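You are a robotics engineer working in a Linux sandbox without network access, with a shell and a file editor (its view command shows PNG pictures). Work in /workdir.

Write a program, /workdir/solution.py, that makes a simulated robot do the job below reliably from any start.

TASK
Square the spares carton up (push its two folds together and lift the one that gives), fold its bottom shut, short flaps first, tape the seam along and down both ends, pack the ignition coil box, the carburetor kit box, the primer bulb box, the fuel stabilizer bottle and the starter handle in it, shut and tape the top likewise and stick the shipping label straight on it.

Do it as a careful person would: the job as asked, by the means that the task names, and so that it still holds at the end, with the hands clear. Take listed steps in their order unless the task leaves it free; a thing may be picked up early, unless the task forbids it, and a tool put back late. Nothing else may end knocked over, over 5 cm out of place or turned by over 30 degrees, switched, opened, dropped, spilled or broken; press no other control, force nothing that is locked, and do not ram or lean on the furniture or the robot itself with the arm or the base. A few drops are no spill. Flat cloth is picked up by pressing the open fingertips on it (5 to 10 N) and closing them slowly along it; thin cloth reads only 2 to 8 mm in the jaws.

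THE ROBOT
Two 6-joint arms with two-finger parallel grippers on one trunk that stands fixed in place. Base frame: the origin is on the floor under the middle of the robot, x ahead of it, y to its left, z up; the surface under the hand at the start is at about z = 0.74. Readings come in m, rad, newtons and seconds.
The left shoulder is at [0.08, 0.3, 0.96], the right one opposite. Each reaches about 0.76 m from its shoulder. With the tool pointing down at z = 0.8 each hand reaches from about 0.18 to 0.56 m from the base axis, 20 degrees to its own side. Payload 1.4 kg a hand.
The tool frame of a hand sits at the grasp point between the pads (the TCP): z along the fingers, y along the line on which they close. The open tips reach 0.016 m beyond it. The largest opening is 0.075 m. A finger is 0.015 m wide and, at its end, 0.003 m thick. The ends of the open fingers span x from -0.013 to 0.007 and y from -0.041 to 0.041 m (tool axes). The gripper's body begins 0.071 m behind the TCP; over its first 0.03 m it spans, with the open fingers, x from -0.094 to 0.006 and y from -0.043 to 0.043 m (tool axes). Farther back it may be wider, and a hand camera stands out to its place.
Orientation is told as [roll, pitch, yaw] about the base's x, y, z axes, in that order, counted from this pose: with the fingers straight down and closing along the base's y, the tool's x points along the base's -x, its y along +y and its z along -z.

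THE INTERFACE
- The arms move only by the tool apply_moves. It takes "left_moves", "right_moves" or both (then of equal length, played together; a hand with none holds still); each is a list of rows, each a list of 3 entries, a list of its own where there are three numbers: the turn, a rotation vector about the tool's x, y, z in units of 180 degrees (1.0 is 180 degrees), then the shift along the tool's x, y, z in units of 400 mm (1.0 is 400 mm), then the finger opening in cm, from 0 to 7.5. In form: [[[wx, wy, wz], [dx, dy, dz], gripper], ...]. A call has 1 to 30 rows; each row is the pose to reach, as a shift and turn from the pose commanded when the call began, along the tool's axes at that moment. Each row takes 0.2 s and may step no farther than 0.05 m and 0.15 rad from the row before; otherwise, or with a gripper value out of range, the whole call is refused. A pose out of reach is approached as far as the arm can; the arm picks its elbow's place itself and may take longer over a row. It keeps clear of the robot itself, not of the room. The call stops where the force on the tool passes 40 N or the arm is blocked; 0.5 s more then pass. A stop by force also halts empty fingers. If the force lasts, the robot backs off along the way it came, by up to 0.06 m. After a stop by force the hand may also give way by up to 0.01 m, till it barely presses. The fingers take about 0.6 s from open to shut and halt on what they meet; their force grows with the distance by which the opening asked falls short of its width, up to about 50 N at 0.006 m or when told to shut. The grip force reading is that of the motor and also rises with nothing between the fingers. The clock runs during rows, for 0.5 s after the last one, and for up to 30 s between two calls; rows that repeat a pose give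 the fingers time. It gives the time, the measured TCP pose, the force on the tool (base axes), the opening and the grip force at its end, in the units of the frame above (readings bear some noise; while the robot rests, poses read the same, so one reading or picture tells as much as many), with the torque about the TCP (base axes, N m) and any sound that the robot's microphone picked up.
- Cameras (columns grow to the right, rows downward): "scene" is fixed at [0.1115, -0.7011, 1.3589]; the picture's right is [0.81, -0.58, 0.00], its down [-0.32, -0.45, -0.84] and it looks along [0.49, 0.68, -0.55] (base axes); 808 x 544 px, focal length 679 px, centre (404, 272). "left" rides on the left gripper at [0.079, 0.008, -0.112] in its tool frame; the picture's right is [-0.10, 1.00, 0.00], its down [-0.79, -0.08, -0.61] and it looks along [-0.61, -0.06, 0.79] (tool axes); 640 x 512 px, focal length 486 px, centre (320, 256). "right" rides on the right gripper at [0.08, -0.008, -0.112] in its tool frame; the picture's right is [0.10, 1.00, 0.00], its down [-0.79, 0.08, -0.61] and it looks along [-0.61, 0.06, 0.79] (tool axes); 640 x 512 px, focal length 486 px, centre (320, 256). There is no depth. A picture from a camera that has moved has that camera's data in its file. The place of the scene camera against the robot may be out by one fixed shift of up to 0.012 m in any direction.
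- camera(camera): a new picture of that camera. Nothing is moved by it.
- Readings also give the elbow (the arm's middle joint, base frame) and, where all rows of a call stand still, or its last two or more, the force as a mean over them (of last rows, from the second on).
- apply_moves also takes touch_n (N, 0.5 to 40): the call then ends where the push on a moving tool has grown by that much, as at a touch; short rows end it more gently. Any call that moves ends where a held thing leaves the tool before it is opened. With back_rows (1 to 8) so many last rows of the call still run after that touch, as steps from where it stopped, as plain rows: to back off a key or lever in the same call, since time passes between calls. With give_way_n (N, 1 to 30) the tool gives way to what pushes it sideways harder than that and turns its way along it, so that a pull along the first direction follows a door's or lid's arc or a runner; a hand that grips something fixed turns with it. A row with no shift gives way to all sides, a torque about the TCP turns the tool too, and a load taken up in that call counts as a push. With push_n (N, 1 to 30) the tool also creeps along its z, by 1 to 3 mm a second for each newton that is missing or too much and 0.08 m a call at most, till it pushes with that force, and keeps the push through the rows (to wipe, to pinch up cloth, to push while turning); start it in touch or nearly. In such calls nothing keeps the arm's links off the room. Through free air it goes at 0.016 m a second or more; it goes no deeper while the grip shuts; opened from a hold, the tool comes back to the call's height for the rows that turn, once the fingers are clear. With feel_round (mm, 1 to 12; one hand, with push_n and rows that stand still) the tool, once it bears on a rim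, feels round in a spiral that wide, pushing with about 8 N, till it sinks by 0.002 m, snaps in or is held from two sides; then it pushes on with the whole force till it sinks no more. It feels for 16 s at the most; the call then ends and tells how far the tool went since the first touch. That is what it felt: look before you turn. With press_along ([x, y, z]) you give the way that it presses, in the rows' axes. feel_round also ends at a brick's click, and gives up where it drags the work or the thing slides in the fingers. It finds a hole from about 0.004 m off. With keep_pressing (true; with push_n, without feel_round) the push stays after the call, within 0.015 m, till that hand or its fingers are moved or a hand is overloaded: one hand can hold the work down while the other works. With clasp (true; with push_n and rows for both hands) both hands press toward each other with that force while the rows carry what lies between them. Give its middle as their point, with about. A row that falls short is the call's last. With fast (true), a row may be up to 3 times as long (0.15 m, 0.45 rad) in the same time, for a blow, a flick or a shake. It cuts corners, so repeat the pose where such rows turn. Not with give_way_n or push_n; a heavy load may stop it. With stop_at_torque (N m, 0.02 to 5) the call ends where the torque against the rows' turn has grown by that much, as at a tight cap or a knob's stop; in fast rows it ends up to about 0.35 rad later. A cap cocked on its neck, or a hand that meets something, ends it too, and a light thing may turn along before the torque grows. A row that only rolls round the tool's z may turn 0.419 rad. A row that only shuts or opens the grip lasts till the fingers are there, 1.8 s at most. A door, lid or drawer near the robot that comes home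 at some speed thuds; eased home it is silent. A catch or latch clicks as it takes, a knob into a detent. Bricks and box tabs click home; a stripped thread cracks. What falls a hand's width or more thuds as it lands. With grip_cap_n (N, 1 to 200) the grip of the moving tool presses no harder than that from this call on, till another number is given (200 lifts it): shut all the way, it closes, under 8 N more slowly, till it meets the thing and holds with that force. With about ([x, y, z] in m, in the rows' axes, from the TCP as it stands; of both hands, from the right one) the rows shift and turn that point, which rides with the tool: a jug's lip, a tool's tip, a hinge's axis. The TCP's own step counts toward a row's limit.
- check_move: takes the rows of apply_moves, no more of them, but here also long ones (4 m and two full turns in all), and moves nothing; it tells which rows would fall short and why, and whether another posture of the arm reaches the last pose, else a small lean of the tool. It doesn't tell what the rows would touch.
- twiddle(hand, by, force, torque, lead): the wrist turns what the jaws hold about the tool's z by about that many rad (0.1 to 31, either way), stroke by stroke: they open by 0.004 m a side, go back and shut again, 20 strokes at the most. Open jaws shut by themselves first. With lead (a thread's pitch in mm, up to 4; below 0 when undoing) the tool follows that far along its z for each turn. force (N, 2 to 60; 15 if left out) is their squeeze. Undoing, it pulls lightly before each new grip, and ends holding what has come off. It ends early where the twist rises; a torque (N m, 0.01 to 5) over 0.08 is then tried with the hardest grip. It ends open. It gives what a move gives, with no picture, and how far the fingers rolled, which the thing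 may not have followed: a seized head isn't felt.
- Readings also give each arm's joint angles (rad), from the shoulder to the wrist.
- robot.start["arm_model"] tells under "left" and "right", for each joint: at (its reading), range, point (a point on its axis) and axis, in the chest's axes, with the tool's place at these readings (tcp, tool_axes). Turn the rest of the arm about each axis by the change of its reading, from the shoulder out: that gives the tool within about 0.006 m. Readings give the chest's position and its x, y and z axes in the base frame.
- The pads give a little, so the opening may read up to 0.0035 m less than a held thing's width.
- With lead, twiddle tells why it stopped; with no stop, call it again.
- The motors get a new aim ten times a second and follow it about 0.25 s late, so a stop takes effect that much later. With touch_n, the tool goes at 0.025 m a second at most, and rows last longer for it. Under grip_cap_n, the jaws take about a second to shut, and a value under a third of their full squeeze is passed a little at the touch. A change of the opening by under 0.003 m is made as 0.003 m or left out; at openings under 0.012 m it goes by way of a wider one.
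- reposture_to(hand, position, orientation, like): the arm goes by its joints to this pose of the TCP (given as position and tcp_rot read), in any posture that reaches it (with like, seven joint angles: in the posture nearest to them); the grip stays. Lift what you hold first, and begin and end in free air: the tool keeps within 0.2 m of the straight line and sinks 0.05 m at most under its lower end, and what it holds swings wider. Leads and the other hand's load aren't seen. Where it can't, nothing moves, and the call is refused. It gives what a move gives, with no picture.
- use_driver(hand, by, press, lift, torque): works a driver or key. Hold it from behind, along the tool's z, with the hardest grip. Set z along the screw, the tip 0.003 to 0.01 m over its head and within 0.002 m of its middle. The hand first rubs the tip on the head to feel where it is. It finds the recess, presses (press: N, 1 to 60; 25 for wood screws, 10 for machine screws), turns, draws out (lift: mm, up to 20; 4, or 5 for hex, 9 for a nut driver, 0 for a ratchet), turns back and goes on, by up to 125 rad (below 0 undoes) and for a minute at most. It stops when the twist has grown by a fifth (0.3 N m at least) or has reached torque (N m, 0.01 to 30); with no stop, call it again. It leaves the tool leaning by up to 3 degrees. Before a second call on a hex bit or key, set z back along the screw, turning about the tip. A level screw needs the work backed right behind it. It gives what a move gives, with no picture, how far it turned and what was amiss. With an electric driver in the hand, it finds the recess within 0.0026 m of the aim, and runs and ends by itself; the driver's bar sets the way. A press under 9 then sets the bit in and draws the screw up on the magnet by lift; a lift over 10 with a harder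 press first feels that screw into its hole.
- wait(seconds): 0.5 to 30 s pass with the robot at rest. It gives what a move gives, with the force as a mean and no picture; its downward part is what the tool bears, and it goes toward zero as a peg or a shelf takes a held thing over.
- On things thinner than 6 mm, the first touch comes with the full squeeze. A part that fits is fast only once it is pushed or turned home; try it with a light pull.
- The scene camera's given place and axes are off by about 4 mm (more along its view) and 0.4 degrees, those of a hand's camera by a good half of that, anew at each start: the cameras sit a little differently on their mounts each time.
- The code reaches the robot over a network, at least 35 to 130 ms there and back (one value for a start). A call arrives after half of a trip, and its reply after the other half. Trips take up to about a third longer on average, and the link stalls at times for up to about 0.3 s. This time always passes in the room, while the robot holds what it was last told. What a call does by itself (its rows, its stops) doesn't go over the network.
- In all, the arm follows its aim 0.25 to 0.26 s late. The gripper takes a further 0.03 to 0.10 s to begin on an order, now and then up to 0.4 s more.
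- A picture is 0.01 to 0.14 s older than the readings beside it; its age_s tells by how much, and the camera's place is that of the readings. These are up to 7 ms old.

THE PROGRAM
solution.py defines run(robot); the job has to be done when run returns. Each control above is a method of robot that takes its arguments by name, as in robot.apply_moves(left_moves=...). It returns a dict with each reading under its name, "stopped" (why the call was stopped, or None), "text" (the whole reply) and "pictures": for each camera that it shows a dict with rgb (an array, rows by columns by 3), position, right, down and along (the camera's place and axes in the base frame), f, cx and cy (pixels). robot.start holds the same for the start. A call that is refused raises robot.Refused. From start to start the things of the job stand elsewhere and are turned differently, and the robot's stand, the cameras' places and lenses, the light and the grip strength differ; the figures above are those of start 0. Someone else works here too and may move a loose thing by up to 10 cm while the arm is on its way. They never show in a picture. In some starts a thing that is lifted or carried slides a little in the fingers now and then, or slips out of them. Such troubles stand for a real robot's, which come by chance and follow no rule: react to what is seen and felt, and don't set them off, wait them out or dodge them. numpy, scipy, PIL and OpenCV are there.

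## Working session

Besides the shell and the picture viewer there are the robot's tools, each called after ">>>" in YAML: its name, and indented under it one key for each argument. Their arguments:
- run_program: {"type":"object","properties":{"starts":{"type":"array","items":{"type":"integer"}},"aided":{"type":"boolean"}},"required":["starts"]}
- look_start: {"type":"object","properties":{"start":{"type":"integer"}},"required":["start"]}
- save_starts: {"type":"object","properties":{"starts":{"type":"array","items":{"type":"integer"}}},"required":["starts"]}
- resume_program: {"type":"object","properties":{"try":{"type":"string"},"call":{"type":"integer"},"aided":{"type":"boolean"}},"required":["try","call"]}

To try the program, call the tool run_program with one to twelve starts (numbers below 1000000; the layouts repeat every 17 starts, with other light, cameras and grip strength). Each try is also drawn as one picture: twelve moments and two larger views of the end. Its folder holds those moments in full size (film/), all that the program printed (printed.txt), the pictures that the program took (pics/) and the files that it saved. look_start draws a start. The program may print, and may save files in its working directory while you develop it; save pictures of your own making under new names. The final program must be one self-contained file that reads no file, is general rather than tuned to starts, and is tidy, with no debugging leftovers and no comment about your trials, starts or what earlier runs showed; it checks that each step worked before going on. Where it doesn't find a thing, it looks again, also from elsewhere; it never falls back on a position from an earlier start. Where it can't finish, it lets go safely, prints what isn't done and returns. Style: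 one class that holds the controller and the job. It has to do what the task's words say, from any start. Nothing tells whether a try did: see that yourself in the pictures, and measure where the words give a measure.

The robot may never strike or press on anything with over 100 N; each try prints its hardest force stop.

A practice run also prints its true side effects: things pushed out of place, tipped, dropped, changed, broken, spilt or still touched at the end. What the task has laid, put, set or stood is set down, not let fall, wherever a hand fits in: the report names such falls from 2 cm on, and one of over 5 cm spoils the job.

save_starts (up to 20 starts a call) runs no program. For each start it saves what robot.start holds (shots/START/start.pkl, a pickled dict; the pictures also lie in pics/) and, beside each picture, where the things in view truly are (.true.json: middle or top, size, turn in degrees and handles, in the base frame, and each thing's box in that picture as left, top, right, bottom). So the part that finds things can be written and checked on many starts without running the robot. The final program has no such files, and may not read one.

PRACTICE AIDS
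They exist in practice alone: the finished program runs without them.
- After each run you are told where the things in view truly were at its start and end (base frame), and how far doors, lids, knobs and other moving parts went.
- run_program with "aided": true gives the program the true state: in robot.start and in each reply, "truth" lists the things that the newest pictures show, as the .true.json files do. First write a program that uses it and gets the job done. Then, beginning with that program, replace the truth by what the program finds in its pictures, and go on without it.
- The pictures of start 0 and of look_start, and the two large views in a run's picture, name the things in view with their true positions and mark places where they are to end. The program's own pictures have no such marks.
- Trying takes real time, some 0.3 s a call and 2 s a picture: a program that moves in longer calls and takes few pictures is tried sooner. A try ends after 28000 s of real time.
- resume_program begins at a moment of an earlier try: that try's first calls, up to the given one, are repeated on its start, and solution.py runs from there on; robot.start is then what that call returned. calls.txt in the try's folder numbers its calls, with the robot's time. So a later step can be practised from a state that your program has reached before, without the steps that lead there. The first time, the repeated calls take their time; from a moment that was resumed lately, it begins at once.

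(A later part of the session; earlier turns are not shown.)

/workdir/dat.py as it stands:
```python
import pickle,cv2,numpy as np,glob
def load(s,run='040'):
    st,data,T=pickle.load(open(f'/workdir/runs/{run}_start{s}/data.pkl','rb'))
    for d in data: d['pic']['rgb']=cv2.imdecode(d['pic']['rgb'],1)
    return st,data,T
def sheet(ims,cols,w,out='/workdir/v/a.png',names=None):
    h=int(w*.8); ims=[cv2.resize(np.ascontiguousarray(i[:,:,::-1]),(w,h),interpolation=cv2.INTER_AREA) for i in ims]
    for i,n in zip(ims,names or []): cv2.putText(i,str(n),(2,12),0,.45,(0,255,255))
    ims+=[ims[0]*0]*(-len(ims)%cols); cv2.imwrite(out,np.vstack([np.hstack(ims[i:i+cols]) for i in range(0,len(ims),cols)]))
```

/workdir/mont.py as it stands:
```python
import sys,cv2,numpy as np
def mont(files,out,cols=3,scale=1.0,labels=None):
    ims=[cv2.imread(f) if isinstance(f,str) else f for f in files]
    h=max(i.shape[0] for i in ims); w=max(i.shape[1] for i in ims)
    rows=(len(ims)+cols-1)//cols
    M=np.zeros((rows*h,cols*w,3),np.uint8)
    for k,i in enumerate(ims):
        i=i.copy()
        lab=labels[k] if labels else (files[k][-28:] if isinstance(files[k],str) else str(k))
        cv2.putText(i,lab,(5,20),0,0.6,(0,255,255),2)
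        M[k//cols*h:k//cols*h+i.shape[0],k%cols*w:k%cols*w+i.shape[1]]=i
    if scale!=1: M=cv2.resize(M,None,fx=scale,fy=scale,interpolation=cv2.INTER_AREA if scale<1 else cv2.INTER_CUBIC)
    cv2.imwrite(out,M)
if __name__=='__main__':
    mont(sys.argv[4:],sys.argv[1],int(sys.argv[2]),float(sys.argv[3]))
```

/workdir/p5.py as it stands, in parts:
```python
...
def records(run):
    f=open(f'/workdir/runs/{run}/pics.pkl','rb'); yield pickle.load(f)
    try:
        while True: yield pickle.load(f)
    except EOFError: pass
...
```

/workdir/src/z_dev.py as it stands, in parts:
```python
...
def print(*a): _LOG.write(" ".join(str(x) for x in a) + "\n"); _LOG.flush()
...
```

```bash
cd /workdir; cat src/f_arrange.py
```

```text
    # ------------------------------------------------------------ handling things

    def take(self, h, name, grasp):
        """Grips a thing from above and lifts it."""
        ware = WARES[name]
        self.approach(h, name, (grasp[0] + 0.065 * UP, grasp[1]), min(7.5, 100 * ware.width + 2.5))
        p, R = gripping(self.things[name], grasp)
        self.move({h: [(p + 0.024 * UP, R)]}, speed=0.08)
        self.settle(h, within=0.002)
        self.move({h: [(p,)]}, speed=0.04, hold=1)
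        self.settle(h, within=0.002)
        self.nudge(h, grip=0, hold=5, grip_cap_n=ware.squeeze)
        print("   grip", name[:7], self.reading[h + "_width"], self.reading[h + "_grasp_force"])  #D
        if not -0.006 < self.reading[h + "_width"] - ware.width < 0.004:
            self.nudge(h, grip=min(7.5, 100 * self.reading[h + "_width"] + 2.5), hold=3)
            raise RuntimeError(f"the {name} wasn't gripped as it should be")
        self.homes.setdefault(name, self.things.pop(name))
        self.hold(h, name, grasp)
        self.nudge(h, 0.01 * UP, speed=0.03)
        self.nudge(h, 0.05 * UP, speed=0.08)
        self.see_held(h)  #D

    def put(self, h, goal, rise=0.06):
        """Sets what a hand holds down from above."""
        hand, name = self.hand[h], self.hand[h].load
        self.travel(h, *gripping(altered(goal, origin=goal.origin + rise * UP), hand.grasp))
        self.see_held(h)  #D
        if rise > 0.06:
            self.check_carton()
        p, R = gripping(goal, hand.grasp)
        for height, speed in ((rise, 0.08), (0.02, 0.08)):
            self.move({h: [(p + height * UP, R)]}, speed=speed)
            self.settle(h, within=0.002)
        self.move({h: [(p + 0.004 * UP,)]}, speed=0.04)
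        hand.weight = 0.0
        self.move({h: [(p, R, None, -0.5 * UP)]}, speed=0.03, hold=1)
        self.rep(h)  #D
        self.hold(h)
        del self.homes[name]
        self.things[name] = lying(name, goal.origin, about(UP, heading(goal.axes[:, 0])), lowest(moved(SHAPES[name], goal.origin, goal.axes)))
        self.nudge(h, grip=100 * WARES[name].width + 0.9, push=ZERO, hold=3)
        self.move({h: [(p + 0.03 * UP,)]}, speed=0.05)
        self.move({h: [(p + rise * UP,)]})

    def plan_move(self, name, goal, rise=0.06, leans=(0,)):
        """Which hand takes a spare to the goal, with which grasp, and how it lands there; None if neither can."""
        spare, thing, plans = SPARES[name], self.things[name], []
        way, end, tilt, ahead, lean, pitch = np.array(list(product(
            (0, 180), (0, 180), (-40, -30, -20, -15, -10, -5, 0, 10, 20, 30, 40), np.unique(np.linspace(*spare.stretch, 5)),
            leans, (0, 7, -7) if len(leans) > 1 else (0,)))).T
        G = about(UP, way) @ about(Y, -tilt) @ about(X, 180)
        g = np.outer(ahead, X) + max(0.005, spare.size[2] - 0.019) * UP - G @ TIP
        A = goal.axes @ about(X, lean) @ about(Y, pitch) @ about(UP, end)
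        o = goal.origin + np.outer(np.abs(A[:, 2, :2]) @ spare.size[:2] / 2, UP)
        boxes, table = self.obstacles(name)[1:], FURNITURE[:1]
        take, put = (thing.origin + g @ thing.axes.T, thing.axes @ G), (o + np.einsum("nij,nj->ni", A, g), A @ G)
        costs = 8 * abs(ahead - np.mean(spare.stretch)) + abs(lean) / 100 + abs(tilt) / 300 + abs(pitch) / 50
        for h in HANDS:
            slack = 0.01 * level(heading(thing.origin - COLUMN * vec(1, SIDE[h], 1)))
            stages = [(p + shift, R, boxes, table) for (p, R), shifts in (
                (put, (ZERO, rise / 3 * UP, rise * UP)), (take, (ZERO, 0.065 * UP + slack))) for shift in shifts]
            k, worth = self.best(h, stages, costs, 100 * spare.width + 0.5)
            if k is not None:
                plans.append(SimpleNamespace(hand=h, grasp=(g[k], G[k]), goal=make_thing(o[k], A[k]), rise=rise, worth=worth))
                print("   move plan", name[:7], h, way[k], end[k], tilt[k], ahead[k], lean[k], pitch[k], round(worth, 2))  #D
        return max(plans, key=lambda plan: plan.worth, default=None)

    def transfer(self, name, plan):
        self.park(OTHER[plan.hand])
        self.take(plan.hand, name, plan.grasp)
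        self.put(plan.hand, plan.goal, plan.rise)

    # ------------------------------------------------------------ making room

    def on_table(self, points):
        """How far inside the table's edge points lie."""
        centre, axes, half = self.table
        return (half - np.abs((points - centre) @ axes))[..., :2].min(-1)

    def fixtures(self):
        """The things on the table that mustn't be pushed."""
        return self.obstacles("carton", *SPARES)[len(FURNITURE):]

    def choose_places(self):
        """Where the carton is to stand: across the robot for most work, and slanted for the long flaps and the tape."""
        def worth(place, usual):
            room = min(box_distance(place.origin, self.fixtures()).min() - 0.175, self.on_table(place.origin) - 0.09, 0)
            return 3 * room - norm(place.origin[:2] - usual)

        def taping_worth(place):
            runs, places, normals = (part[np.linspace(0, len(part) - 1, 12, dtype=int)] for part in tape_way(place))
            p, R = zip(*[gun_pose(GUN_GRASP, roller, seam(place)[1], lean) for roller, lean in zip(
                places + 0.02 * normals * (runs == runs[0])[:, None], np.interp(runs, *LEANS))])
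            ease = self.ease("right", np.array(p), np.array(R), 2.2, self.obstacles("carton", "tape gun", *SPARES)).min()
            return worth(place, (0.42, -0.02)) + 0.04 * min(ease, 0.6) - abs(heading(place.axes[:, 0]) - 150) / 1000

        places = [standing(make_carton(vec(x, y, 0), about(UP, 90)))
                  for x, y in product(np.arange(0.37, 0.46, 0.01), np.arange(-0.06, 0.09, 0.02))]
        self.across = max(places, key=lambda place: worth(place, (0.39, 0)))
        self.hold("right", "tape gun", GUN_GRASP)
        self.slanted = max((shifted(place, (0, 0, twist)) for place, twist in product(places, (48, 54, 60))), key=taping_worth)
        self.hold("right")
        print("   places", self.across.origin, self.slanted.origin, heading(self.slanted.axes[:, 0]))  #D

    def work_zone(self):
        """Where no spare should lie: round the places of the carton, and behind them."""
        return [(self.across.origin + 0.2 * X, np.eye(3), vec(0.2, 0.15, 1))] + [
            box for place in (self.across, self.slanted) for box in disc(place.origin, 0.19, 1)]

    def plan_drag(self, name, thing, half, changes, costs):
        """The best way to slide a thing of this half size by one of the changes (x, y, turn), as the changes along it."""
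        grid = np.array(list(product(*[np.linspace(-size, size, int(size / 0.015) + 2) for size in half[:2]], [0])))
        grid, shares = grid @ about(UP, heading(thing.axes[:, 0])).T, np.linspace(0, 1, 13)[:, None]
        detours = np.r_[[ZERO], np.random.default_rng(0).normal(0, vec(0.05, 0.05, 15 * changes[:, 2].any()), (40, 3))]
        loose = self.obstacles(name, "tape gun", "label feeder", "leaflet")[len(FURNITURE):]
        found, least = None, np.inf
        for k in np.argsort(costs):
            if costs[k] < least:
                paths = shares * changes[k] + (1 - np.abs(2 * shares - 1)) * detours[:, None]
                middles = (thing.origin + paths) * vec(1, 1, 0) + (TABLE + 0.008) * UP
                points = middles[:, :, None] + (grid @ about(UP, -paths[..., 2].ravel())).reshape(*paths.shape[:2], -1, 3)
                hard = box_distance(points, self.fixtures()).min((2, 3))
                totals = (costs[k] + norm(detours / vec(0.3, 0.3, 150)) + 0.4 * (box_distance(points, loose).min((1, 2)) < 0.008).sum(1)
                          + 200 * np.maximum(np.minimum(hard[0, 0] - 0.002 + 0.05 * shares.T, 0.02) - hard, 0).max(1)
                          + 100 * np.maximum(0.05 - self.on_table(middles)[:, 4:].min(1), 0))
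                if totals.min() < least:
                    found, least = paths[totals.argmin()], totals.min()
        print("   drag plan", name[:7], found[6], found[-1], round(least, 2))  #D
        return found

    def plan_press(self, name, thing, path, options, above=0.05):
        """The tool poses in which the hands press on a thing along its path, or None. An option is {hand: spot from its middle}."""
        flat, boxes = name == "carton", self.obstacles(name)
        body = panels(thing) if flat else moved(SHAPES[name], thing.origin, thing.axes)
        top, turns = vec(*thing.origin[:2], TABLE + (2.5 * CARD if flat else SPARES[name].size[2])), self.turns[self.turns[:, 2, 2] < -0.4]

        def poses(spot, change, R, rise=0.0):
            return touching(top + vec(*change[:2], rise) + about(UP, change[2]) @ spot, UP, R), R

        def stages_of(option, h):
            stages = []
            for change, rise in [(path[0], above), (path[-1], above)] + [(change, 0) for change in path[::3]]:
                spin = about(UP, change[2])
                stages.append((*poses(option[h], change, turns, rise), boxes, moved(body, top - spin @ top + vec(*change[:2], 0), spin)))
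            return stages, 1 + turns[:, 2, 2]

        found, worth = self.share(options, stages_of)
        print("   press", name[:7], found and {h: turns[k][:, 2].round(1) for h, k in found[1].items()}, round(worth, 2))  #D
        return found and {h: [poses(found[0][h], change, turns[k]) for change in path] for h, k in found[1].items()}

    def drag(self, ways, rise):
        """Slides a thing over the table by pressing the fingertips on it; tells whether they have stayed on it."""
        self.move({h: [(way[0][0] + 0.01 * UP, way[0][1])] for h, way in ways.items()}, speed=0.06)
        self.settle(*ways, within=0.002)
        self.move({h: [way[0], (None, None, None, -7 * UP)] for h, way in ways.items()}, speed=0.04, hold=2)
        self.rep(*ways)  #D
        self.move({h: [(*b, None, 7 * (0.3 * unit(b[0] - a[0]) - UP)) for a, b in zip(way, way[1:])] for h, way in ways.items()},
                  speed=0.05, hold=1, strict=False)
        self.rep(*ways)  #D
        stayed = all(self.pose(h)[0][2] > way[-1][0][2] - 0.014 for h, way in ways.items())
        self.move({h: [(*self.pose(h), None, ZERO), (self.pose(h)[0] + rise * UP,)] for h in ways}, speed=0.06)
        return stayed

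    def drag_spare(self, name, path):
        old = self.things[name]
        ways = self.plan_press(name, old, path, [{h: -0.004 * unit(path[1])} for h in HANDS])
        if not ways:
            raise RuntimeError(f"the {name} is out of reach")
        (h, way), = ways.items()
        self.park(OTHER[h])
        self.approach(h, name, ((way[0][0] + 0.05 * UP - old.origin) @ old.axes, old.axes.T @ way[0][1]), 0)
        stayed = self.drag({h: [(p + self.things[name].origin - old.origin, R) for p, R in way]}, 0.05)
        self.things[name] = shifted(old, path[-1 if stayed else 2])
        self.see(name, h)

    def topple(self, name):
        """Pushes a spare that stands on a narrow side over, so that it lies flat."""
        thing, boxes = self.things[name], self.obstacles(name)
        body = moved(SHAPES[name], thing.origin, thing.axes)
        top, middle = max(((c[2] + np.abs(R[2]) @ half, c) for c, R, half in body), key=lambda pair: pair[0])
        height, thickness = top - TABLE, SPARES[name].size[2]

        def poses(side, gap, R):
            normal = side * thing.axes[:, 2]
            return touching(vec(*middle[:2], top - 0.009) + (thickness / 2 + gap) * normal, normal, R), R

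        def stages_of(option, h):
            landing = vec(*middle[:2], TABLE + 0.01) - option[h] * (thickness + height) / 2 * thing.axes[:, 2]
            return ([(*poses(option[h], 0.015, self.turns), boxes, body), (*poses(option[h], -0.6 * height, self.turns), boxes, ())],
                    2 + 2 * self.turns[:, 2, 2] + (box_distance(landing, boxes[1:]).min() < height / 2) + (option[h] < 0) / 5)

        found, _ = self.share([{h: side} for h in HANDS for side in (1, -1)], stages_of)
        if found is None:
            raise RuntimeError(f"the {name} can't be laid flat")
        (h, side), = found[0].items()
        R = self.turns[found[1][h]]
        self.park(OTHER[h])
        self.travel(h, *poses(side, 0.015, R), 0)
        self.settle(h, within=0.002)
        self.move({h: [poses(side, -0.6 * height, R)]}, speed=0.03)
        self.back_off(h)
        self.things[name] = lying(name, middle - side * (thickness + height) / 2 * thing.axes[:, 2], np.eye(3))
        self.see(name, h)

    def free_spots(self, name, near, zone):
        """Handy places for a spare outside the zone, the best first: the place, its bearing from the arm and its cost."""
        side, reach, bearing = np.array(list(product((1, -1), np.arange(0.26, 0.57, 0.05), range(-60, 91, 7)))).T
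        spots = np.c_[COLUMN[0] + reach * cos(bearing), side * (COLUMN[1] + reach * sin(bearing)), np.full(len(side), TABLE)]
        room = np.minimum(box_distance(spots, self.obstacles(name)[1:]).min(1), self.on_table(spots) + 0.015)
        costs = (norm(spots - near) + 10 * np.maximum(0.09 - room, 0) + 3 * np.maximum(abs(reach - 0.37) - 0.06, 0)
                 + (box_distance(spots, zone).min(1) < 0.055) + 0.3 * (side < 0) + (norm(spots - near) < 0.03))
        free = [k for k in np.argsort(costs) if room[k] > 0.06]
        if not free:
            raise RuntimeError(f"there is no room for the {name}")
        return spots[free], (side * bearing)[free], costs[free]

    def bring(self, name, zone):
        """Moves a spare to a handy place outside the zone: carries it where it can be gripped, else drags it."""
        thing = self.things[name]
        if thing.axes[2, 2] < 0.5:
            return self.topple(name)
        spots, bearings, costs = self.free_spots(name, thing.origin, zone)
        for (spot, bearing), twist in product(zip(spots[:8], bearings) if self.plan_move(name, thing) else [], (0, 45, -45)):
            plan = self.plan_move(name, make_thing(spot, about(UP, bearing + twist)))
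            if plan and plan.worth > 0:
                return self.transfer(name, plan)
        return self.drag_spare(name, self.plan_drag(name, thing, SPARES[name].size / 2, (spots - thing.origin) * vec(1, 1, 0), 3 * costs))

    def plan_sliding(self, carton, patience, above):
        """The path on which the flat carton goes to where both hands get at its folds, and the hands' ways."""
        goals = np.array([(*carton.origin[:2], heading(carton.axes[:, 0])),
                          *product(np.arange(0.33, 0.46, 0.03), np.arange(-0.06, 0.13, 0.03), range(-125, -54, 10))])
        changes, costs = wrap(goals - goals[0]), np.abs(wrap(goals - vec(0.38, 0, -85))) @ vec(10, 6, 0.02)
        worths = [self.square_worth(shifted(carton, change)) for change in changes]
        path = self.plan_drag("carton", carton, FLAT, changes, costs - (norm(changes) == 0) / patience + np.interp(worths, (-3, 0, 0.6), (30, 2, 0)))
        if not path.any():
            return path, None
        ways = self.plan_press("carton", carton, path, [
            {h: 0.09 * SIDE[h] * level(90 + twist - path[-1][2] / 2) for h in HANDS} for twist in (0, 25, -25)], above)
        if not ways:
            path = self.plan_drag("carton", carton, FLAT, changes[1:] * vec(1, 1, 0), costs[1:])
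            ways = self.plan_press("carton", carton, path, [{h: ZERO} for h in HANDS], above)
        if not ways:
            raise RuntimeError("the flat carton is out of reach")
        return path, ways

    def arrange(self):
        """Clears the work place of spares, and slides the flat carton there."""
        slides = 0
        for _ in range(12):
            flat, rise = opened(self.carton, 2.0), 0.04 + WIDTH * sin(self.carton.skew)
            path, ways = self.plan_sliding(flat, 1 / (1 + slides), rise)
            zone = [(c.origin, about(UP, heading(c.axes[:, 0])), FLAT + 0.01) for c in (shifted(flat, change) for change in path)]
            origin, axes, _ = zone[-1]
            zone = zone[2:] * bool(ways) + [(origin - 0.025 * axes[:, 0], axes, FLAT + vec(0.03, 0.01, 0)),
                                            (origin - FLAT[0] * axes[:, 0], axes, vec(0.1, 0.07, 1))] + self.work_zone()
            astray = [name for name in SPARES if box_distance(
                self.things[name].origin + SPARES[name].balls[:, :3] @ self.things[name].axes.T, zone).min() < SPARES[name].size[2] / 2]
            print("   astray", astray)  #D
            if astray:
                self.bring(min(astray, key=lambda name: norm(self.things[name].origin - COLUMN)), zone)
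            elif ways:
                slides += 1
                self.reach({h: [(way[0][0] + rise * UP, way[0][1], 0)] for h, way in ways.items()})
                self.drag(ways, rise)
                self.carton, self.maybe = shifted(self.carton, path[-1]), [shifted(flat, path[-1]), self.carton]
                self.see_carton()
            else:
                return
        raise RuntimeError("the work place couldn't be cleared")
```

```bash
cd /workdir; grep -E "approach|grip |Trouble|  #[0-9]+ t=" runs/074_start12/log.txt | cut -c1-150 | head -60; grep -n -A28 "label plan 50" runs/074_start14/log.txt | cut -c1-220 | head -60
```

```text
   approach starter -4 -5 mm -1.1 deg -> -2 -7 mm -0.6 deg dz -0 0.93 68 [np.float64(0.33), np.float64(0.63)]
   grip starter 0.0435 21.6
  #98 t=243.9 l pt [0.544 0.449 0.74 ] e [-3.9 -0.3 -5. ] deg [-0.4  1.   0.3] F [-0.5, -0.2, 0.7] w 0.0435 21.8
   approach primer  -6 -4 mm -0.4 deg -> -6 -3 mm -0.4 deg dz 2 1.0 62 [np.float64(0.47), np.float64(1.0)]
   grip primer  0.0388 12.8
  #121 t=274.0 l pt [0.37  0.278 0.758] e [ 0.7 -0.5  4.8] deg [ 0.  -0.2  0.1] F [-0.6, -0.2, 6.7] w 0.0388 13.0
   approach primer  -7 -4 mm -1.0 deg -> -7 -2 mm -0.6 deg dz 5 1.0 62 [np.float64(0.47), np.float64(1.0)]
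   grip primer  0.039 11.6
  #143 t=301.3 l pt [0.418 0.274 0.754] e [-1.  -0.9  1.3] deg [0.  0.  0.1] F [0.4, 1.2, 4.9] w 0.039 12.0
   approach primer  -8 -3 mm 0.0 deg -> -8 -4 mm -0.5 deg dz 5 1.0 62 [np.float64(0.47), np.float64(1.0)]
   grip primer  0.0388 13.2
  #165 t=328.6 l pt [0.374 0.278 0.758] e [ 4.8 -0.   5.2] deg [-0.1 -0.8  0.2] F [-0.1, 0.4, 4.0] w 0.0388 13.5
   approach primer  -12 -4 mm -1.0 deg -> -7 -2 mm -0.6 deg dz 6 1.0 62 [np.float64(0.47), np.float64(1.0)]
   grip primer  0.0388 11.8
  #184 t=352.5 l pt [0.419 0.274 0.757] e [ 0.1 -1.1  3.7] deg [0.  0.  0.2] F [0.5, -0.1, 5.8] w 0.0388 12.3
   approach primer  -9 -2 mm 0.0 deg -> -7 -3 mm -0.1 deg dz 4 1.0 62 [np.float64(0.47), np.float64(1.0)]
   grip primer  0.0388 13.3
  #205 t=379.0 l pt [0.37  0.279 0.757] e [0.7 0.7 4.1] deg [ 0.  -0.4 -0.1] F [0.5, 0.2, 7.0] w 0.0388 13.5
   approach primer  -9 -5 mm 0.0 deg -> -7 -2 mm -0.0 deg dz 5 1.0 62 [np.float64(0.47), np.float64(1.0)]
   grip primer  0.0388 13.9
  #224 t=403.3 l pt [0.419 0.275 0.755] e [-0.1  0.2  2.4] deg [0.2 0.1 0.1] F [0.4, 1.2, 5.4] w 0.0388 13.6
   approach primer  -10 -4 mm 0.0 deg -> -8 -3 mm -0.3 deg dz 4 1.0 62 [np.float64(0.48), np.float64(1.0)]
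   grip primer  0.0388 13.8
  #246 t=431.0 l pt [0.373 0.278 0.759] e [ 4.2 -0.5  5.7] deg [ 0.  -0.5  0.2] F [-1.1, 0.4, 5.9] w 0.0388 13.0
   approach primer  -11 -4 mm 0.0 deg -> -7 -4 mm -0.0 deg dz 6 1.0 62 [np.float64(0.47), np.float64(1.0)]
   grip primer  0.0388 14.1
  #269 t=459.7 l pt [0.418 0.274 0.756] e [-1.1 -0.6  3. ] deg [ 0.1 -0.2  0.2] F [-0.6, 0.6, 4.0] w 0.0388 14.1
   approach primer  -6 -3 mm -1.0 deg -> -6 -3 mm -0.7 deg dz 5 1.0 62 [np.float64(0.47), np.float64(1.0)]
   grip primer  0.0388 12.8
  #293 t=489.2 l pt [0.371 0.278 0.759] e [ 2.  -0.1  5.6] deg [ 0.  -0.2 -0.1] F [0.3, 0.0, 7.7] w 0.0388 13.3
   approach primer  -7 -4 mm 0.0 deg -> -7 -3 mm 0.1 deg dz 5 1.0 62 [np.float64(0.48), np.float64(1.0)]
   grip primer  0.0388 13.2
  #314 t=515.7 l pt [0.421 0.275 0.756] e [ 1.7 -0.2  2.5] deg [ 0.   0.2 -0.1] F [0.3, -0.3, 3.8] w 0.0388 13.9
   approach primer  -11 -3 mm 0.0 deg -> -8 -3 mm -0.4 deg dz 4 1.0 62 [np.float64(0.47), np.float64(1.0)]
   grip primer  0.0388 14.3
  #338 t=545.6 l pt [0.372 0.278 0.758] e [2.6 0.1 4.7] deg [ 0.1 -0.5  0.1] F [0.5, -0.1, 5.0] w 0.0388 14.3
Trouble: the work place couldn't be cleared
   approach primer  -10 -4 mm 0.0 deg -> -8 -2 mm 0.1 deg dz 5 1.0 62 [np.float64(0.48), np.float64(1.0)]
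   grip primer  0.0388 13.8
  #365 t=582.5 l pt [0.419 0.274 0.754] e [-0.2 -0.5  1.4] deg [-0.  -0.2  0.3] F [1.1, 0.6, 4.7] w 0.0388 13.3
   approach primer  -9 -4 mm -1.0 deg -> -8 -4 mm -1.1 deg dz 4 1.0 62 [np.float64(0.47), np.float64(1.0)]
   grip primer  0.0388 13.6
  #387 t=609.9 l pt [0.37  0.278 0.757] e [ 4.8 -0.2  4.1] deg [ 0.1 -0.7 -0.3] F [-0.3, -0.2, 4.6] w 0.0388 13.6
   approach primer  -14 -4 mm 0.0 deg -> -8 -4 mm -0.2 deg dz 5 1.0 62 [np.float64(0.52), np.float64(1.0)]
   grip primer  0.0388 13.5
  #406 t=634.0 l pt [0.414 0.274 0.756] e [-0.8 -1.7  3. ] deg [ 0. -0.  0.] F [0.2, -0.2, 4.1] w 0.0388 14.2
   approach primer  -9 -2 mm -1.0 deg -> -8 -3 mm -1.0 deg dz 4 1.0 62 [np.float64(0.48), np.float64(1.0)]
   grip primer  0.0388 14.4
  #432 t=665.6 l pt [0.369 0.278 0.756] e [-0.4 -0.   2.5] deg [0.1 0.  0. ] F [-0.5, 0.1, 5.9] w 0.0388 13.6
   approach primer  -9 -4 mm 0.0 deg -> -8 -2 mm 0.1 deg dz 5 1.0 62 [np.float64(0.47), np.float64(1.0)]
   grip primer  0.0388 13.8
  #454 t=692.9 l pt [0.415 0.275 0.754] e [ 0.3 -0.2  1.4] deg [0.  0.1 0.1] F [1.2, -0.1, 4.8] w 0.0388 13.7
   approach primer  -8 -3 mm 0.0 deg -> -8 -4 mm 0.3 deg dz 5 1.0 62 [np.float64(0.47), np.float64(1.0)]
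   grip primer  0.039 12.3
  #478 t=723.4 l pt [0.37  0.277 0.757] e [ 0.5 -0.9  3.5] deg [-0.1 -0.2 -0.3] F [-0.1, -0.5, 5.5] w 0.039 12.6
   approach primer  -8 -3 mm 0.0 deg -> -7 -2 mm -0.4 deg dz 6 1.0 62 [np.float64(0.47), np.float64(1.0)]
   grip primer  0.0388 13.6
  #499 t=750.0 l pt [0.418 0.275 0.756] e [ 2.9 -0.1  3. ] deg [ 0.  -0.1 -0.3] F [1.8, 0.8, 2.9] w 0.0388 13.1
   approach primer  -12 -4 mm 0.0 deg -> -8 -4 mm -0.6 deg dz 4 1.0 62 [np.float64(0.47), np.float64(1.0)]
   grip primer  0.0388 13.9
447:   label plan 50 1 1.29
448-   carry [0.39 0.  ] -100 [-0.  0.  1.] 0.72 (array([-1., -0., -0.]), {'right': ((36), (64), (180), (0)), 'left': ((6), (52), (0), (0))})
449-   find carton #916 -15 10 -0 mm -4.4 deg sk 88/88 0.93 293 | 7 12 -0 mm 59.5 deg sk 88/88 0.12 290
450-   approach label f -10 6 mm 1.3 deg -> -10 8 mm 1.4 deg dz -6 0.96 112 []
451-   label grip 0.001 53.6 41.8
452-  STOP 927 ['stopped in row 8 (right hand): the held thing left the tool; the commanded pose is now the measured one']
453-Trouble: the label isn't between the fingers
454-    at check_holds:755 < play:798 < play:2258 < move:825 < nudge:842 #927
455-== trouble #928 at [0.392 0.001 0.79 ] x -96.7 z [-0.  0.  1.] skew 88 bot [? ? ? ?] top [90 ? 90 ?]
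456-   find carton #935 -16 10 -0 mm -4.3 deg sk 89/88 0.90 313
457-   find label f #935 -5 -11 mm -0.5 deg 0.27 113 | -46 30 mm -161.2 deg 0.16 126
458-   label plan 80 1 1.14
459-   label plan 70 1 1.19
460-   label plan 60 0 1.27
461:   label plan 50 0 1.26
462-   approach label f -10 8 mm 1.4 deg -> 8 -6 mm -11.4 deg dz -3 0.49 99 []
463-   find label f #942 -32 -10 mm 152.8 deg 0.32 157 | -22 1 mm -10.3 deg 0.28 144
464-   find label f #946 -8 6 mm 1.2 deg 0.26 243 | -8 6 mm 1.4 deg 0.26 244
465-   find label f #950 -14 2 mm -0.8 deg 0.25 412 | -14 2 mm -93.0 deg 0.23 403
466-   find label f #953 -14 3 mm -1.4 deg 0.31 512 | -27 -8 mm -121.5 deg 0.16 521
467-Trouble: the label feeder isn't to be seen
468-    at see:1277 < approach:1288 < take_label:2060 < label:2111 < attempt:2162 #953
469-== trouble #954 unseen
470-   find carton #961 -16 9 -0 mm -4.4 deg sk 89/88 0.96 309
471-   find label f #961 -21 -21 mm -53.8 deg 0.35 54 | -1 -17 mm 2.9 deg 0.26 62
472-   label plan 80 1 1.22
473-   label plan 70 1 1.0
474-   label plan 60 0 1.25
475:   label plan 50 0 1.22
476-   approach label f -10 8 mm 1.4 deg -> 9 -3 mm -11.2 deg dz -0 0.37 116 []
477-   find label f #969 -46 0 mm -13.3 deg 0.40 161 | -43 7 mm 85.7 deg 0.37 171
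478-   find label f #973 -12 7 mm 0.7 deg 0.38 252 | -34 4 mm -8.3 deg 0.30 262
479-   find label f #977 -16 4 mm -5.4 deg 0.31 424 | -41 -0 mm -178.7 deg 0.27 475
480-   find label f #980 -12 6 mm 0.4 deg 0.34 508 | -37 2 mm 2.0 deg 0.24 528
481-Trouble: the label feeder isn't to be seen
482-    at see:1277 < approach:1288 < take_label:2060 < label:2111 < attempt:2162 #980
483-== trouble #981 unseen
484-   find carton #988 -16 11 -0 mm -4.2 deg sk 89/88 0.93 326
485-   find label f #988 -2 -11 mm 5.4 deg 0.28 85 | -102 94 mm 112.9 deg 0.10 100
486-   label plan 80 1 1.18
487-   label plan 70 1 0.98
488-   label plan 60 1 1.26
489:   label plan 50 1 1.13
490-   approach label f -10 8 mm 1.4 deg -> 8 -6 mm -11.3 deg dz -4 0.45 104 []
491-   find label f #995 -19 6 mm 1.2 deg 0.57 161 | -49 1 mm 1.5 deg 0.46 168
492-   find label f #999 -19 5 mm 0.9 deg 0.51 274 | -6 8 mm 0.6 deg 0.49 269
493-   find label f #1002 -6 9 mm 0.8 deg 0.46 423 | -6 9 mm 0.8 deg 0.46 423
494-   label grip 0.0 40.8 41.9
495-Trouble: the label isn't between the fingers
496-    at check_holds:755 < play:798 < play:2258 < move:825 < nudge:842 #1011
497-== trouble #1012 at [0.392 0.001 0.79 ] x -96.6 z [0. 0. 1.] skew 88 bot [? ? ? ?] top [90 ? 90 ?]
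498-   find carton #1019 -17 11 -0 mm -4.3 deg sk 88/88 0.93 271
499-   find label f #1019 -18 6 mm -1.1 deg 0.26 68 | -48 78 mm 28.0 deg 0.19 83
500-   label plan 80 1 1.12
501-   label plan 70 1 1.02
502-   label plan 60 0 0.87
503:   label plan 50 0 1.27
504-   approach label f -6 9 mm 0.8 deg -> 9 -7 mm -12.3 deg dz 7 0.47 123 []
505-   find label f #1026 -9 7 mm 0.8 deg 0.44 128 | -46 0 mm -176.8 deg 0.44 160
506-   find label f #1029 -7 7 mm 1.1 deg 0.45 220 | -51 1 mm 6.5 deg 0.30 260
```

```bash
cd /workdir; cat pv.py; python3 - <<'EOF'
from p5 import *
for d in list(records('074_start14'))[1:]:
    if 915<=d['n']<=955:
        t=d['truth'].get('shipping label'); print(d['n'],d['source'],t and {k:t[k] for k in t if k in('centre','size','yaw','foot_top_z','tilt')})
EOF
grep -n -E "^ *(92[0-9])" runs/074_start14/calls.txt | cut -c1-200
```

```text
"""pv.py cols width  run:call:cam[:x0,y0,x1,y1] ..."""
from p5 import *
ims=[]
for a in sys.argv[3:]:
    run,n,cam,*crop=a.split(':'); it=records(run.replace('_','_start')); next(it)
    d=min((d for d in it if d['source']==cam and abs(d['n']-int(n))<40),key=lambda d:abs(d['n']-int(n)))
    im=cv2.imdecode(d['png'],1)[:,:,::-1].copy()
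    if crop: x0,y0,x1,y1=map(int,crop[0].split(',')); im=im[y0:y1,x0:x1]
    w=int(sys.argv[2]); im=cv2.resize(im,(w,w*im.shape[0]//im.shape[1]),interpolation=cv2.INTER_CUBIC if w>im.shape[1] else cv2.INTER_AREA)
    cv2.putText(im,f"{run} #{d['n']}",(4,16),0,.55,(0,255,255),2); ims.append(im)
import mont; mont.mont(ims,'v/a.png',int(sys.argv[1]),1,['']*len(ims))
915 right {'centre': [0.657, -0.356, 0.815], 'size': [0.076, 0.114, 0.0], 'yaw': -82.0, 'tilt': 0, 'foot_top_z': [0.814, 0.816]}
916 scene {'centre': [0.657, -0.356, 0.815], 'size': [0.076, 0.114, 0.0], 'yaw': -82.0, 'tilt': 0, 'foot_top_z': [0.814, 0.816]}
920 right {'centre': [0.657, -0.356, 0.815], 'size': [0.076, 0.114, 0.0], 'yaw': -82.0, 'tilt': 0, 'foot_top_z': [0.814, 0.816]}
932 left {'centre': [0.617, -0.361, 0.794], 'size': [0.076, 0.114, 0.0], 'yaw': -82.0, 'tilt': 71, 'foot_top_z': [0.74, 0.848]}
934 right {'centre': [0.617, -0.361, 0.794], 'size': [0.076, 0.114, 0.0], 'yaw': -82.0, 'tilt': 71, 'foot_top_z': [0.74, 0.848]}
935 scene {'centre': [0.617, -0.361, 0.794], 'size': [0.076, 0.114, 0.0], 'yaw': -82.0, 'tilt': 71, 'foot_top_z': [0.74, 0.848]}
939 right {'centre': [0.617, -0.361, 0.794], 'size': [0.076, 0.114, 0.0], 'yaw': -82.0, 'tilt': 71, 'foot_top_z': [0.74, 0.848]}
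941 right {'centre': [0.617, -0.361, 0.794], 'size': [0.076, 0.114, 0.0], 'yaw': -82.0, 'tilt': 71, 'foot_top_z': [0.74, 0.848]}
942 scene {'centre': [0.617, -0.361, 0.794], 'size': [0.076, 0.114, 0.0], 'yaw': -82.0, 'tilt': 71, 'foot_top_z': [0.74, 0.848]}
945 right {'centre': [0.617, -0.361, 0.794], 'size': [0.076, 0.114, 0.0], 'yaw': -82.0, 'tilt': 71, 'foot_top_z': [0.74, 0.848]}
946 scene {'centre': [0.617, -0.361, 0.794], 'size': [0.076, 0.114, 0.0], 'yaw': -82.0, 'tilt': 71, 'foot_top_z': [0.74, 0.848]}
949 right {'centre': [0.617, -0.361, 0.794], 'size': [0.076, 0.114, 0.0], 'yaw': -82.0, 'tilt': 71, 'foot_top_z': [0.74, 0.848]}
950 scene {'centre': [0.617, -0.361, 0.794], 'size': [0.076, 0.114, 0.0], 'yaw': -82.0, 'tilt': 71, 'foot_top_z': [0.74, 0.848]}
952 right {'centre': [0.617, -0.361, 0.794], 'size': [0.076, 0.114, 0.0], 'yaw': -82.0, 'tilt': 71, 'foot_top_z': [0.74, 0.848]}
953 scene {'centre': [0.617, -0.361, 0.794], 'size': [0.076, 0.114, 0.0], 'yaw': -82.0, 'tilt': 71, 'foot_top_z': [0.74, 0.848]}
920:920 1446.2 s camera
921:921 1447.3 s apply_moves
922:922 1448.3 s apply_moves
923:923 1449.3 s apply_moves
924:924 1450.2 s apply_moves
925:925 1451.6 s apply_moves
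926:926 1453.6 s apply_moves
927:927 1455.5 s apply_moves
928:928 1455.6 s camera
929:929 1457.2 s apply_moves
```

```bash
cd /workdir; python3 pv.py 3 560 074_14:920:right 074_14:939:right 074_14:941:right 074_14:945:right 074_14:949:right 074_14:942:scene
```

```text
(no output)
```

View /workdir/v/a.png

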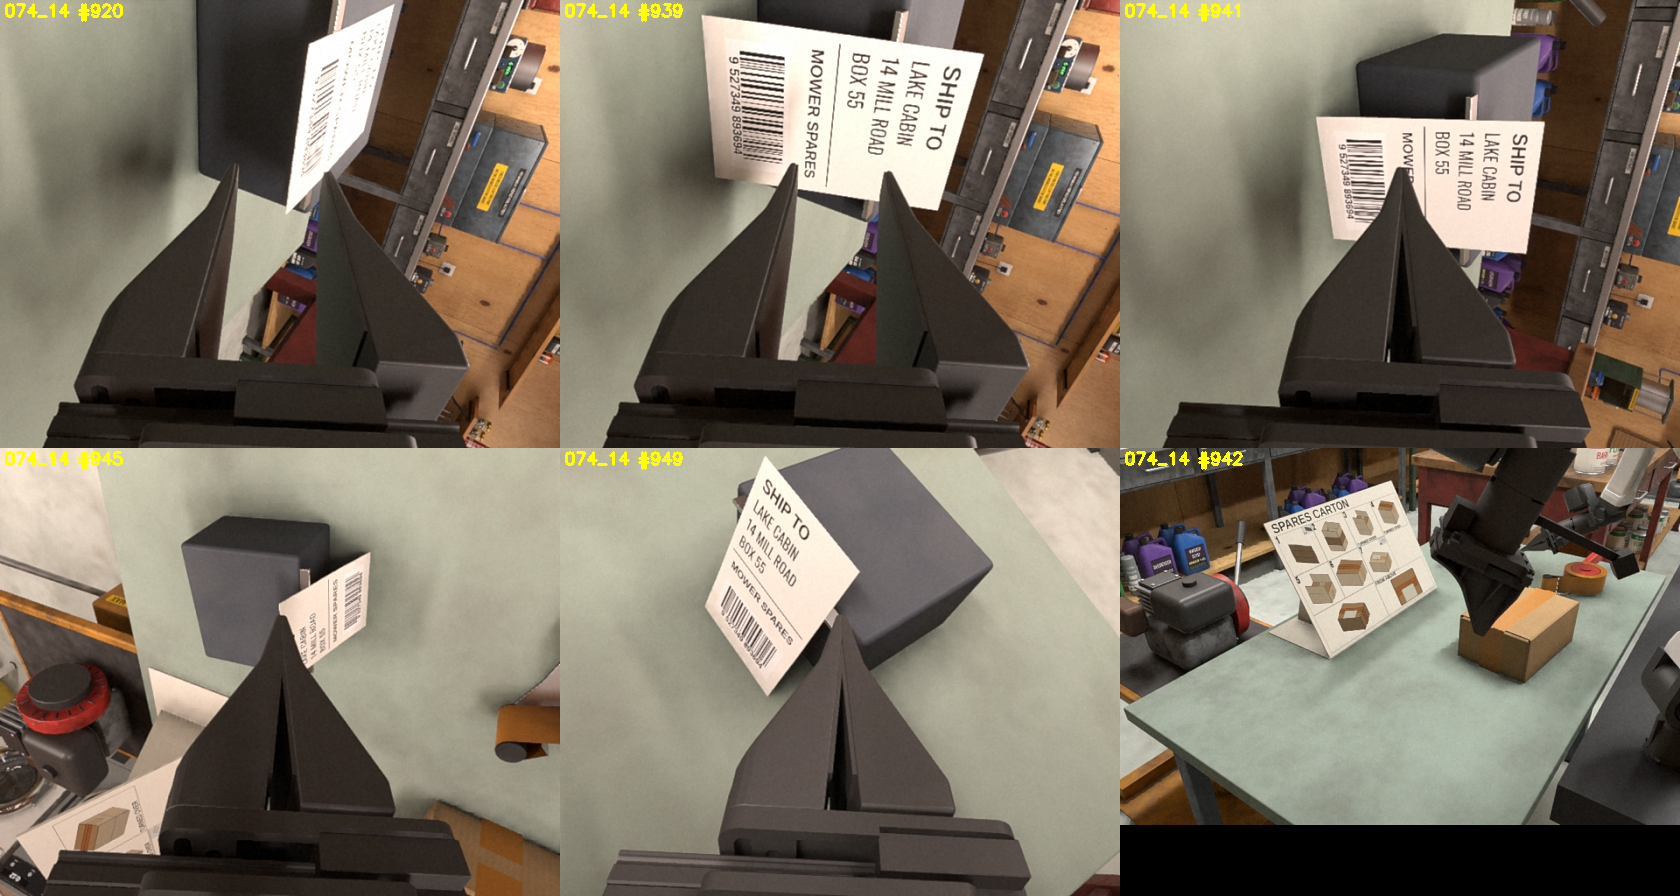

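```bash
cd /workdir; for f in runs/07[234]_start*/log.txt; do grep -H -A3 "held thing left" $f | grep -E "STOP|Trouble|  at " | cut -c1-175 | sed 's#runs/##; s#/log.txt##; s#; the commanded pose.*##; s#check_holds:[0-9]* < play:[0-9]* < play:[0-9]* <##'; done; cat runs/074_start14/printed.txt | tail -20 | cut -c1-300; ls runs/074_start14
```

```text
073_start1:  STOP 416 ['stopped in row 4 (left hand): the held thing left the tool
073_start1-Trouble: the carburetor kit box has slipped out of the left hand
073_start1-    at  move:807 < nudge:824 #416
073_start10:  STOP 92 ['stopped in row 14 (left hand): the held thing left the tool
073_start10-Trouble: the starter handle has slipped out of the left hand
073_start10-    at  travel:982 < put:1301 #92
073_start6:  STOP 529 ['stopped in row 5 (left hand): the held thing left the tool
073_start6-Trouble: the fuel stabilizer bottle has slipped out of the left hand
073_start6-    at  travel:982 < put:1301 #529
073_start8:  STOP 698 ['heard: thud, thud', 'stopped in row 11 (left hand): the held thing left the tool
073_start8-Trouble: the starter handle has slipped out of the left hand
073_start8-    at  travel:982 < put:1301 #698
074_start10:  STOP 157 ['stopped in row 4 (left hand): the held thing left the tool
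074_start10-Trouble: the fuel stabilizer bottle has slipped out of the left hand
074_start10-    at  move:825 < nudge:842 #157
074_start14:  STOP 351 ['heard: thud', 'stopped in row 24 (right hand): the held thing left the tool
074_start14-Trouble: the tape gun has slipped out of the right hand
074_start14-    at  travel:1000 < put:1329 #351
074_start14:  STOP 379 ['heard: thud', 'stopped in row 28 (right hand): the held thing left the tool
074_start14-Trouble: the tape gun has slipped out of the right hand
074_start14-    at  travel:1000 < roll_tape:1965 #379
074_start14:  STOP 927 ['stopped in row 8 (right hand): the held thing left the tool
074_start14-Trouble: the label isn't between the fingers
074_start14-    at  move:825 < nudge:842 #927
074_start16:  STOP 639 ['stopped in row 4 (right hand): the held thing left the tool
074_start16-Trouble: the tape gun has slipped out of the right hand
074_start16-    at  move:825 < nudge:842 #639
074_start6:  STOP 457 ['stopped in row 3 (left hand): the held thing left the tool
074_start6:Trouble: stopped in row 3 (left hand): the held thing left the tool
074_start6-    at move:826 < put:1335 < transfer:1374 < bring:1529 < pack:2028 #457
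074_start6-Trouble: the fuel stabilizer bottle has slipped out of the left hand
074_start6:  STOP 486 ['heard: thud', 'stopped in row 4 (left hand): the held thing left the tool
074_start6-Trouble: the fuel stabilizer bottle has slipped out of the left hand
074_start6-    at  travel:1000 < put:1329 #487
calls.txt
film
film.png
log.txt
pics
pics.pkl
printed.txt
s01_handover_scene.jpg
s02_alone_scene.jpg
s03_over_scene.jpg
s04_bent_scene.jpg
s05_bent_scene.jpg
s06_bent_scene.jpg
s07_held_scene.jpg
s08_touch_scene.jpg
s09_half_scene.jpg
s10_trouble_scene.jpg
s11_held_scene.jpg
s12_trouble_scene.jpg
s13_held_scene.jpg
s14_touch_scene.jpg
s15_half_scene.jpg
s16_bent_scene.jpg
s17_packed_left.jpg
s17_packed_scene.jpg
s18_packed_left.jpg
s18_packed_scene.jpg
s19_packed_left.jpg
s19_packed_scene.jpg
s20_packed_left.jpg
s20_packed_scene.jpg
s21_packed_left.jpg
s21_packed_scene.jpg
s22_bent_scene.jpg
s23_bent_scene.jpg
s24_bent_scene.jpg
s25_held_scene.jpg
s26_touch_scene.jpg
s27_half_scene.jpg
s28_trouble_scene.jpg
s29_trouble_scene.jpg
s30_trouble_scene.jpg
s31_trouble_scene.jpg
s32_trouble_scene.jpg
s33_trouble_scene.jpg
s34_trouble_scene.jpg
s35_end_scene.jpg
solution.py
states.pkl
```

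```bash
cd /workdir; python3 - <<'EOF'
from p5 import *
for r in ('073_start2','073_start6','073_start10','073_start1'):
    last=None
    for d in list(records(r))[1:]:
        t=d['truth'].get('shipping label')
        if t:
            s=str({k:t[k] for k in t if k not in('name','box','size')})
            if s!=last: print(r,d['n'],d['source'],s)
            last=s
    f=d['truth'].get('label feeder')
EOF
cat runs/073_start2/printed.txt | tail -5 | cut -c1-300; ls runs | tail -5
```

```text
073_start2 3 scene {'centre': [0.432, -0.372, 0.815], 'yaw': -101.0, 'tilt': 0, 'foot_top_z': [0.814, 0.816]}
073_start2 824 left {'centre': [0.338, -0.355, 0.867], 'yaw': -101.0, 'tilt': 58, 'foot_top_z': [0.819, 0.915]}
073_start2 826 right {'centre': [0.286, -0.098, 0.989], 'yaw': -59.0, 'tilt': 68, 'foot_top_z': [0.927, 1.05]}
073_start2 830 scene {'centre': [0.376, -0.123, 0.814], 'yaw': -11.0, 'tilt': 72, 'foot_top_z': [0.768, 0.861]}
073_start2 837 left {'centre': [0.322, -0.091, 0.81], 'yaw': -40.0, 'tilt': 63, 'foot_top_z': [0.765, 0.856]}
073_start2 839 right {'centre': [0.228, -0.093, 0.952], 'yaw': -39.0, 'tilt': 55, 'foot_top_z': [0.901, 1.003]}
073_start2 843 right {'centre': [0.37, -0.181, 0.74], 'yaw': -44.0, 'tilt': 180, 'foot_top_z': [0.74, 0.741]}
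073_start6 3 scene {'centre': [0.441, -0.318, 0.815], 'yaw': -112.0, 'tilt': 0, 'foot_top_z': [0.814, 0.816]}
073_start6 873 left {'centre': [0.356, -0.29, 0.88], 'yaw': -113.0, 'tilt': 41, 'foot_top_z': [0.844, 0.915]}
073_start6 875 right {'centre': [0.293, -0.11, 0.99], 'yaw': -59.0, 'tilt': 59, 'foot_top_z': [0.933, 1.047]}
073_start6 879 right {'centre': [0.388, -0.292, 0.775], 'yaw': -111.0, 'tilt': 43, 'foot_top_z': [0.74, 0.809]}
073_start6 881 right {'centre': [0.374, -0.328, 0.8], 'yaw': -106.0, 'tilt': 63, 'foot_top_z': [0.745, 0.855]}
073_start6 885 right {'centre': [0.351, -0.447, 0.886], 'yaw': -36.0, 'tilt': 59, 'foot_top_z': [0.834, 0.939]}
073_start6 889 right {'centre': [0.406, -0.437, 1.018], 'yaw': -89.0, 'tilt': 77, 'foot_top_z': [0.961, 1.075]}
073_start6 895 left {'centre': [0.407, -0.436, 1.06], 'yaw': -89.0, 'tilt': 77, 'foot_top_z': [1.002, 1.117]}
073_start6 897 right {'centre': [0.439, -0.185, 0.957], 'yaw': -61.0, 'tilt': 80, 'foot_top_z': [0.89, 1.023]}
073_start6 901 scene {'centre': [0.308, -0.131, 0.773], 'yaw': 147.0, 'tilt': 43, 'foot_top_z': [0.74, 0.806]}
073_start6 908 left {'centre': [0.285, -0.121, 0.771], 'yaw': 138.0, 'tilt': 36, 'foot_top_z': [0.74, 0.802]}
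073_start6 910 right {'centre': [0.261, -0.076, 0.987], 'yaw': 122.0, 'tilt': 116, 'foot_top_z': [0.926, 1.047]}
073_start6 915 right {'centre': [0.279, -0.113, 0.749], 'yaw': 144.0, 'tilt': 3, 'foot_top_z': [0.74, 0.758]}
073_start6 946 left {'centre': [0.275, -0.121, 0.758], 'yaw': 144.0, 'tilt': 0, 'foot_top_z': [0.74, 0.775]}
073_start10 3 scene {'centre': [0.56, -0.419, 0.815], 'yaw': -53.0, 'tilt': 0, 'foot_top_z': [0.814, 0.816]}
073_start10 886 left {'centre': [0.467, -0.495, 0.851], 'yaw': -53.0, 'tilt': 41, 'foot_top_z': [0.816, 0.886]}
073_start10 888 right {'centre': [0.279, -0.174, 0.913], 'yaw': -28.0, 'tilt': 63, 'foot_top_z': [0.869, 0.957]}
073_start10 892 right {'centre': [0.519, -0.482, 0.785], 'yaw': -20.0, 'tilt': 138, 'foot_top_z': [0.74, 0.829]}
073_start10 894 right {'centre': [0.502, -0.491, 0.74], 'yaw': -1.0, 'tilt': 180, 'foot_top_z': [0.74, 0.741]}
073_start1 3 scene {'centre': [0.553, -0.463, 0.815], 'yaw': -62.0, 'tilt': 0, 'foot_top_z': [0.814, 0.816]}
073_start1 818 left {'centre': [0.444, -0.498, 0.854], 'yaw': -62.0, 'tilt': 42, 'foot_top_z': [0.817, 0.89]}
073_start1 820 right {'centre': [0.268, -0.184, 0.91], 'yaw': -21.0, 'tilt': 52, 'foot_top_z': [0.864, 0.957]}
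074_start4
074_start5
074_start6
074_start7
074_start8
```

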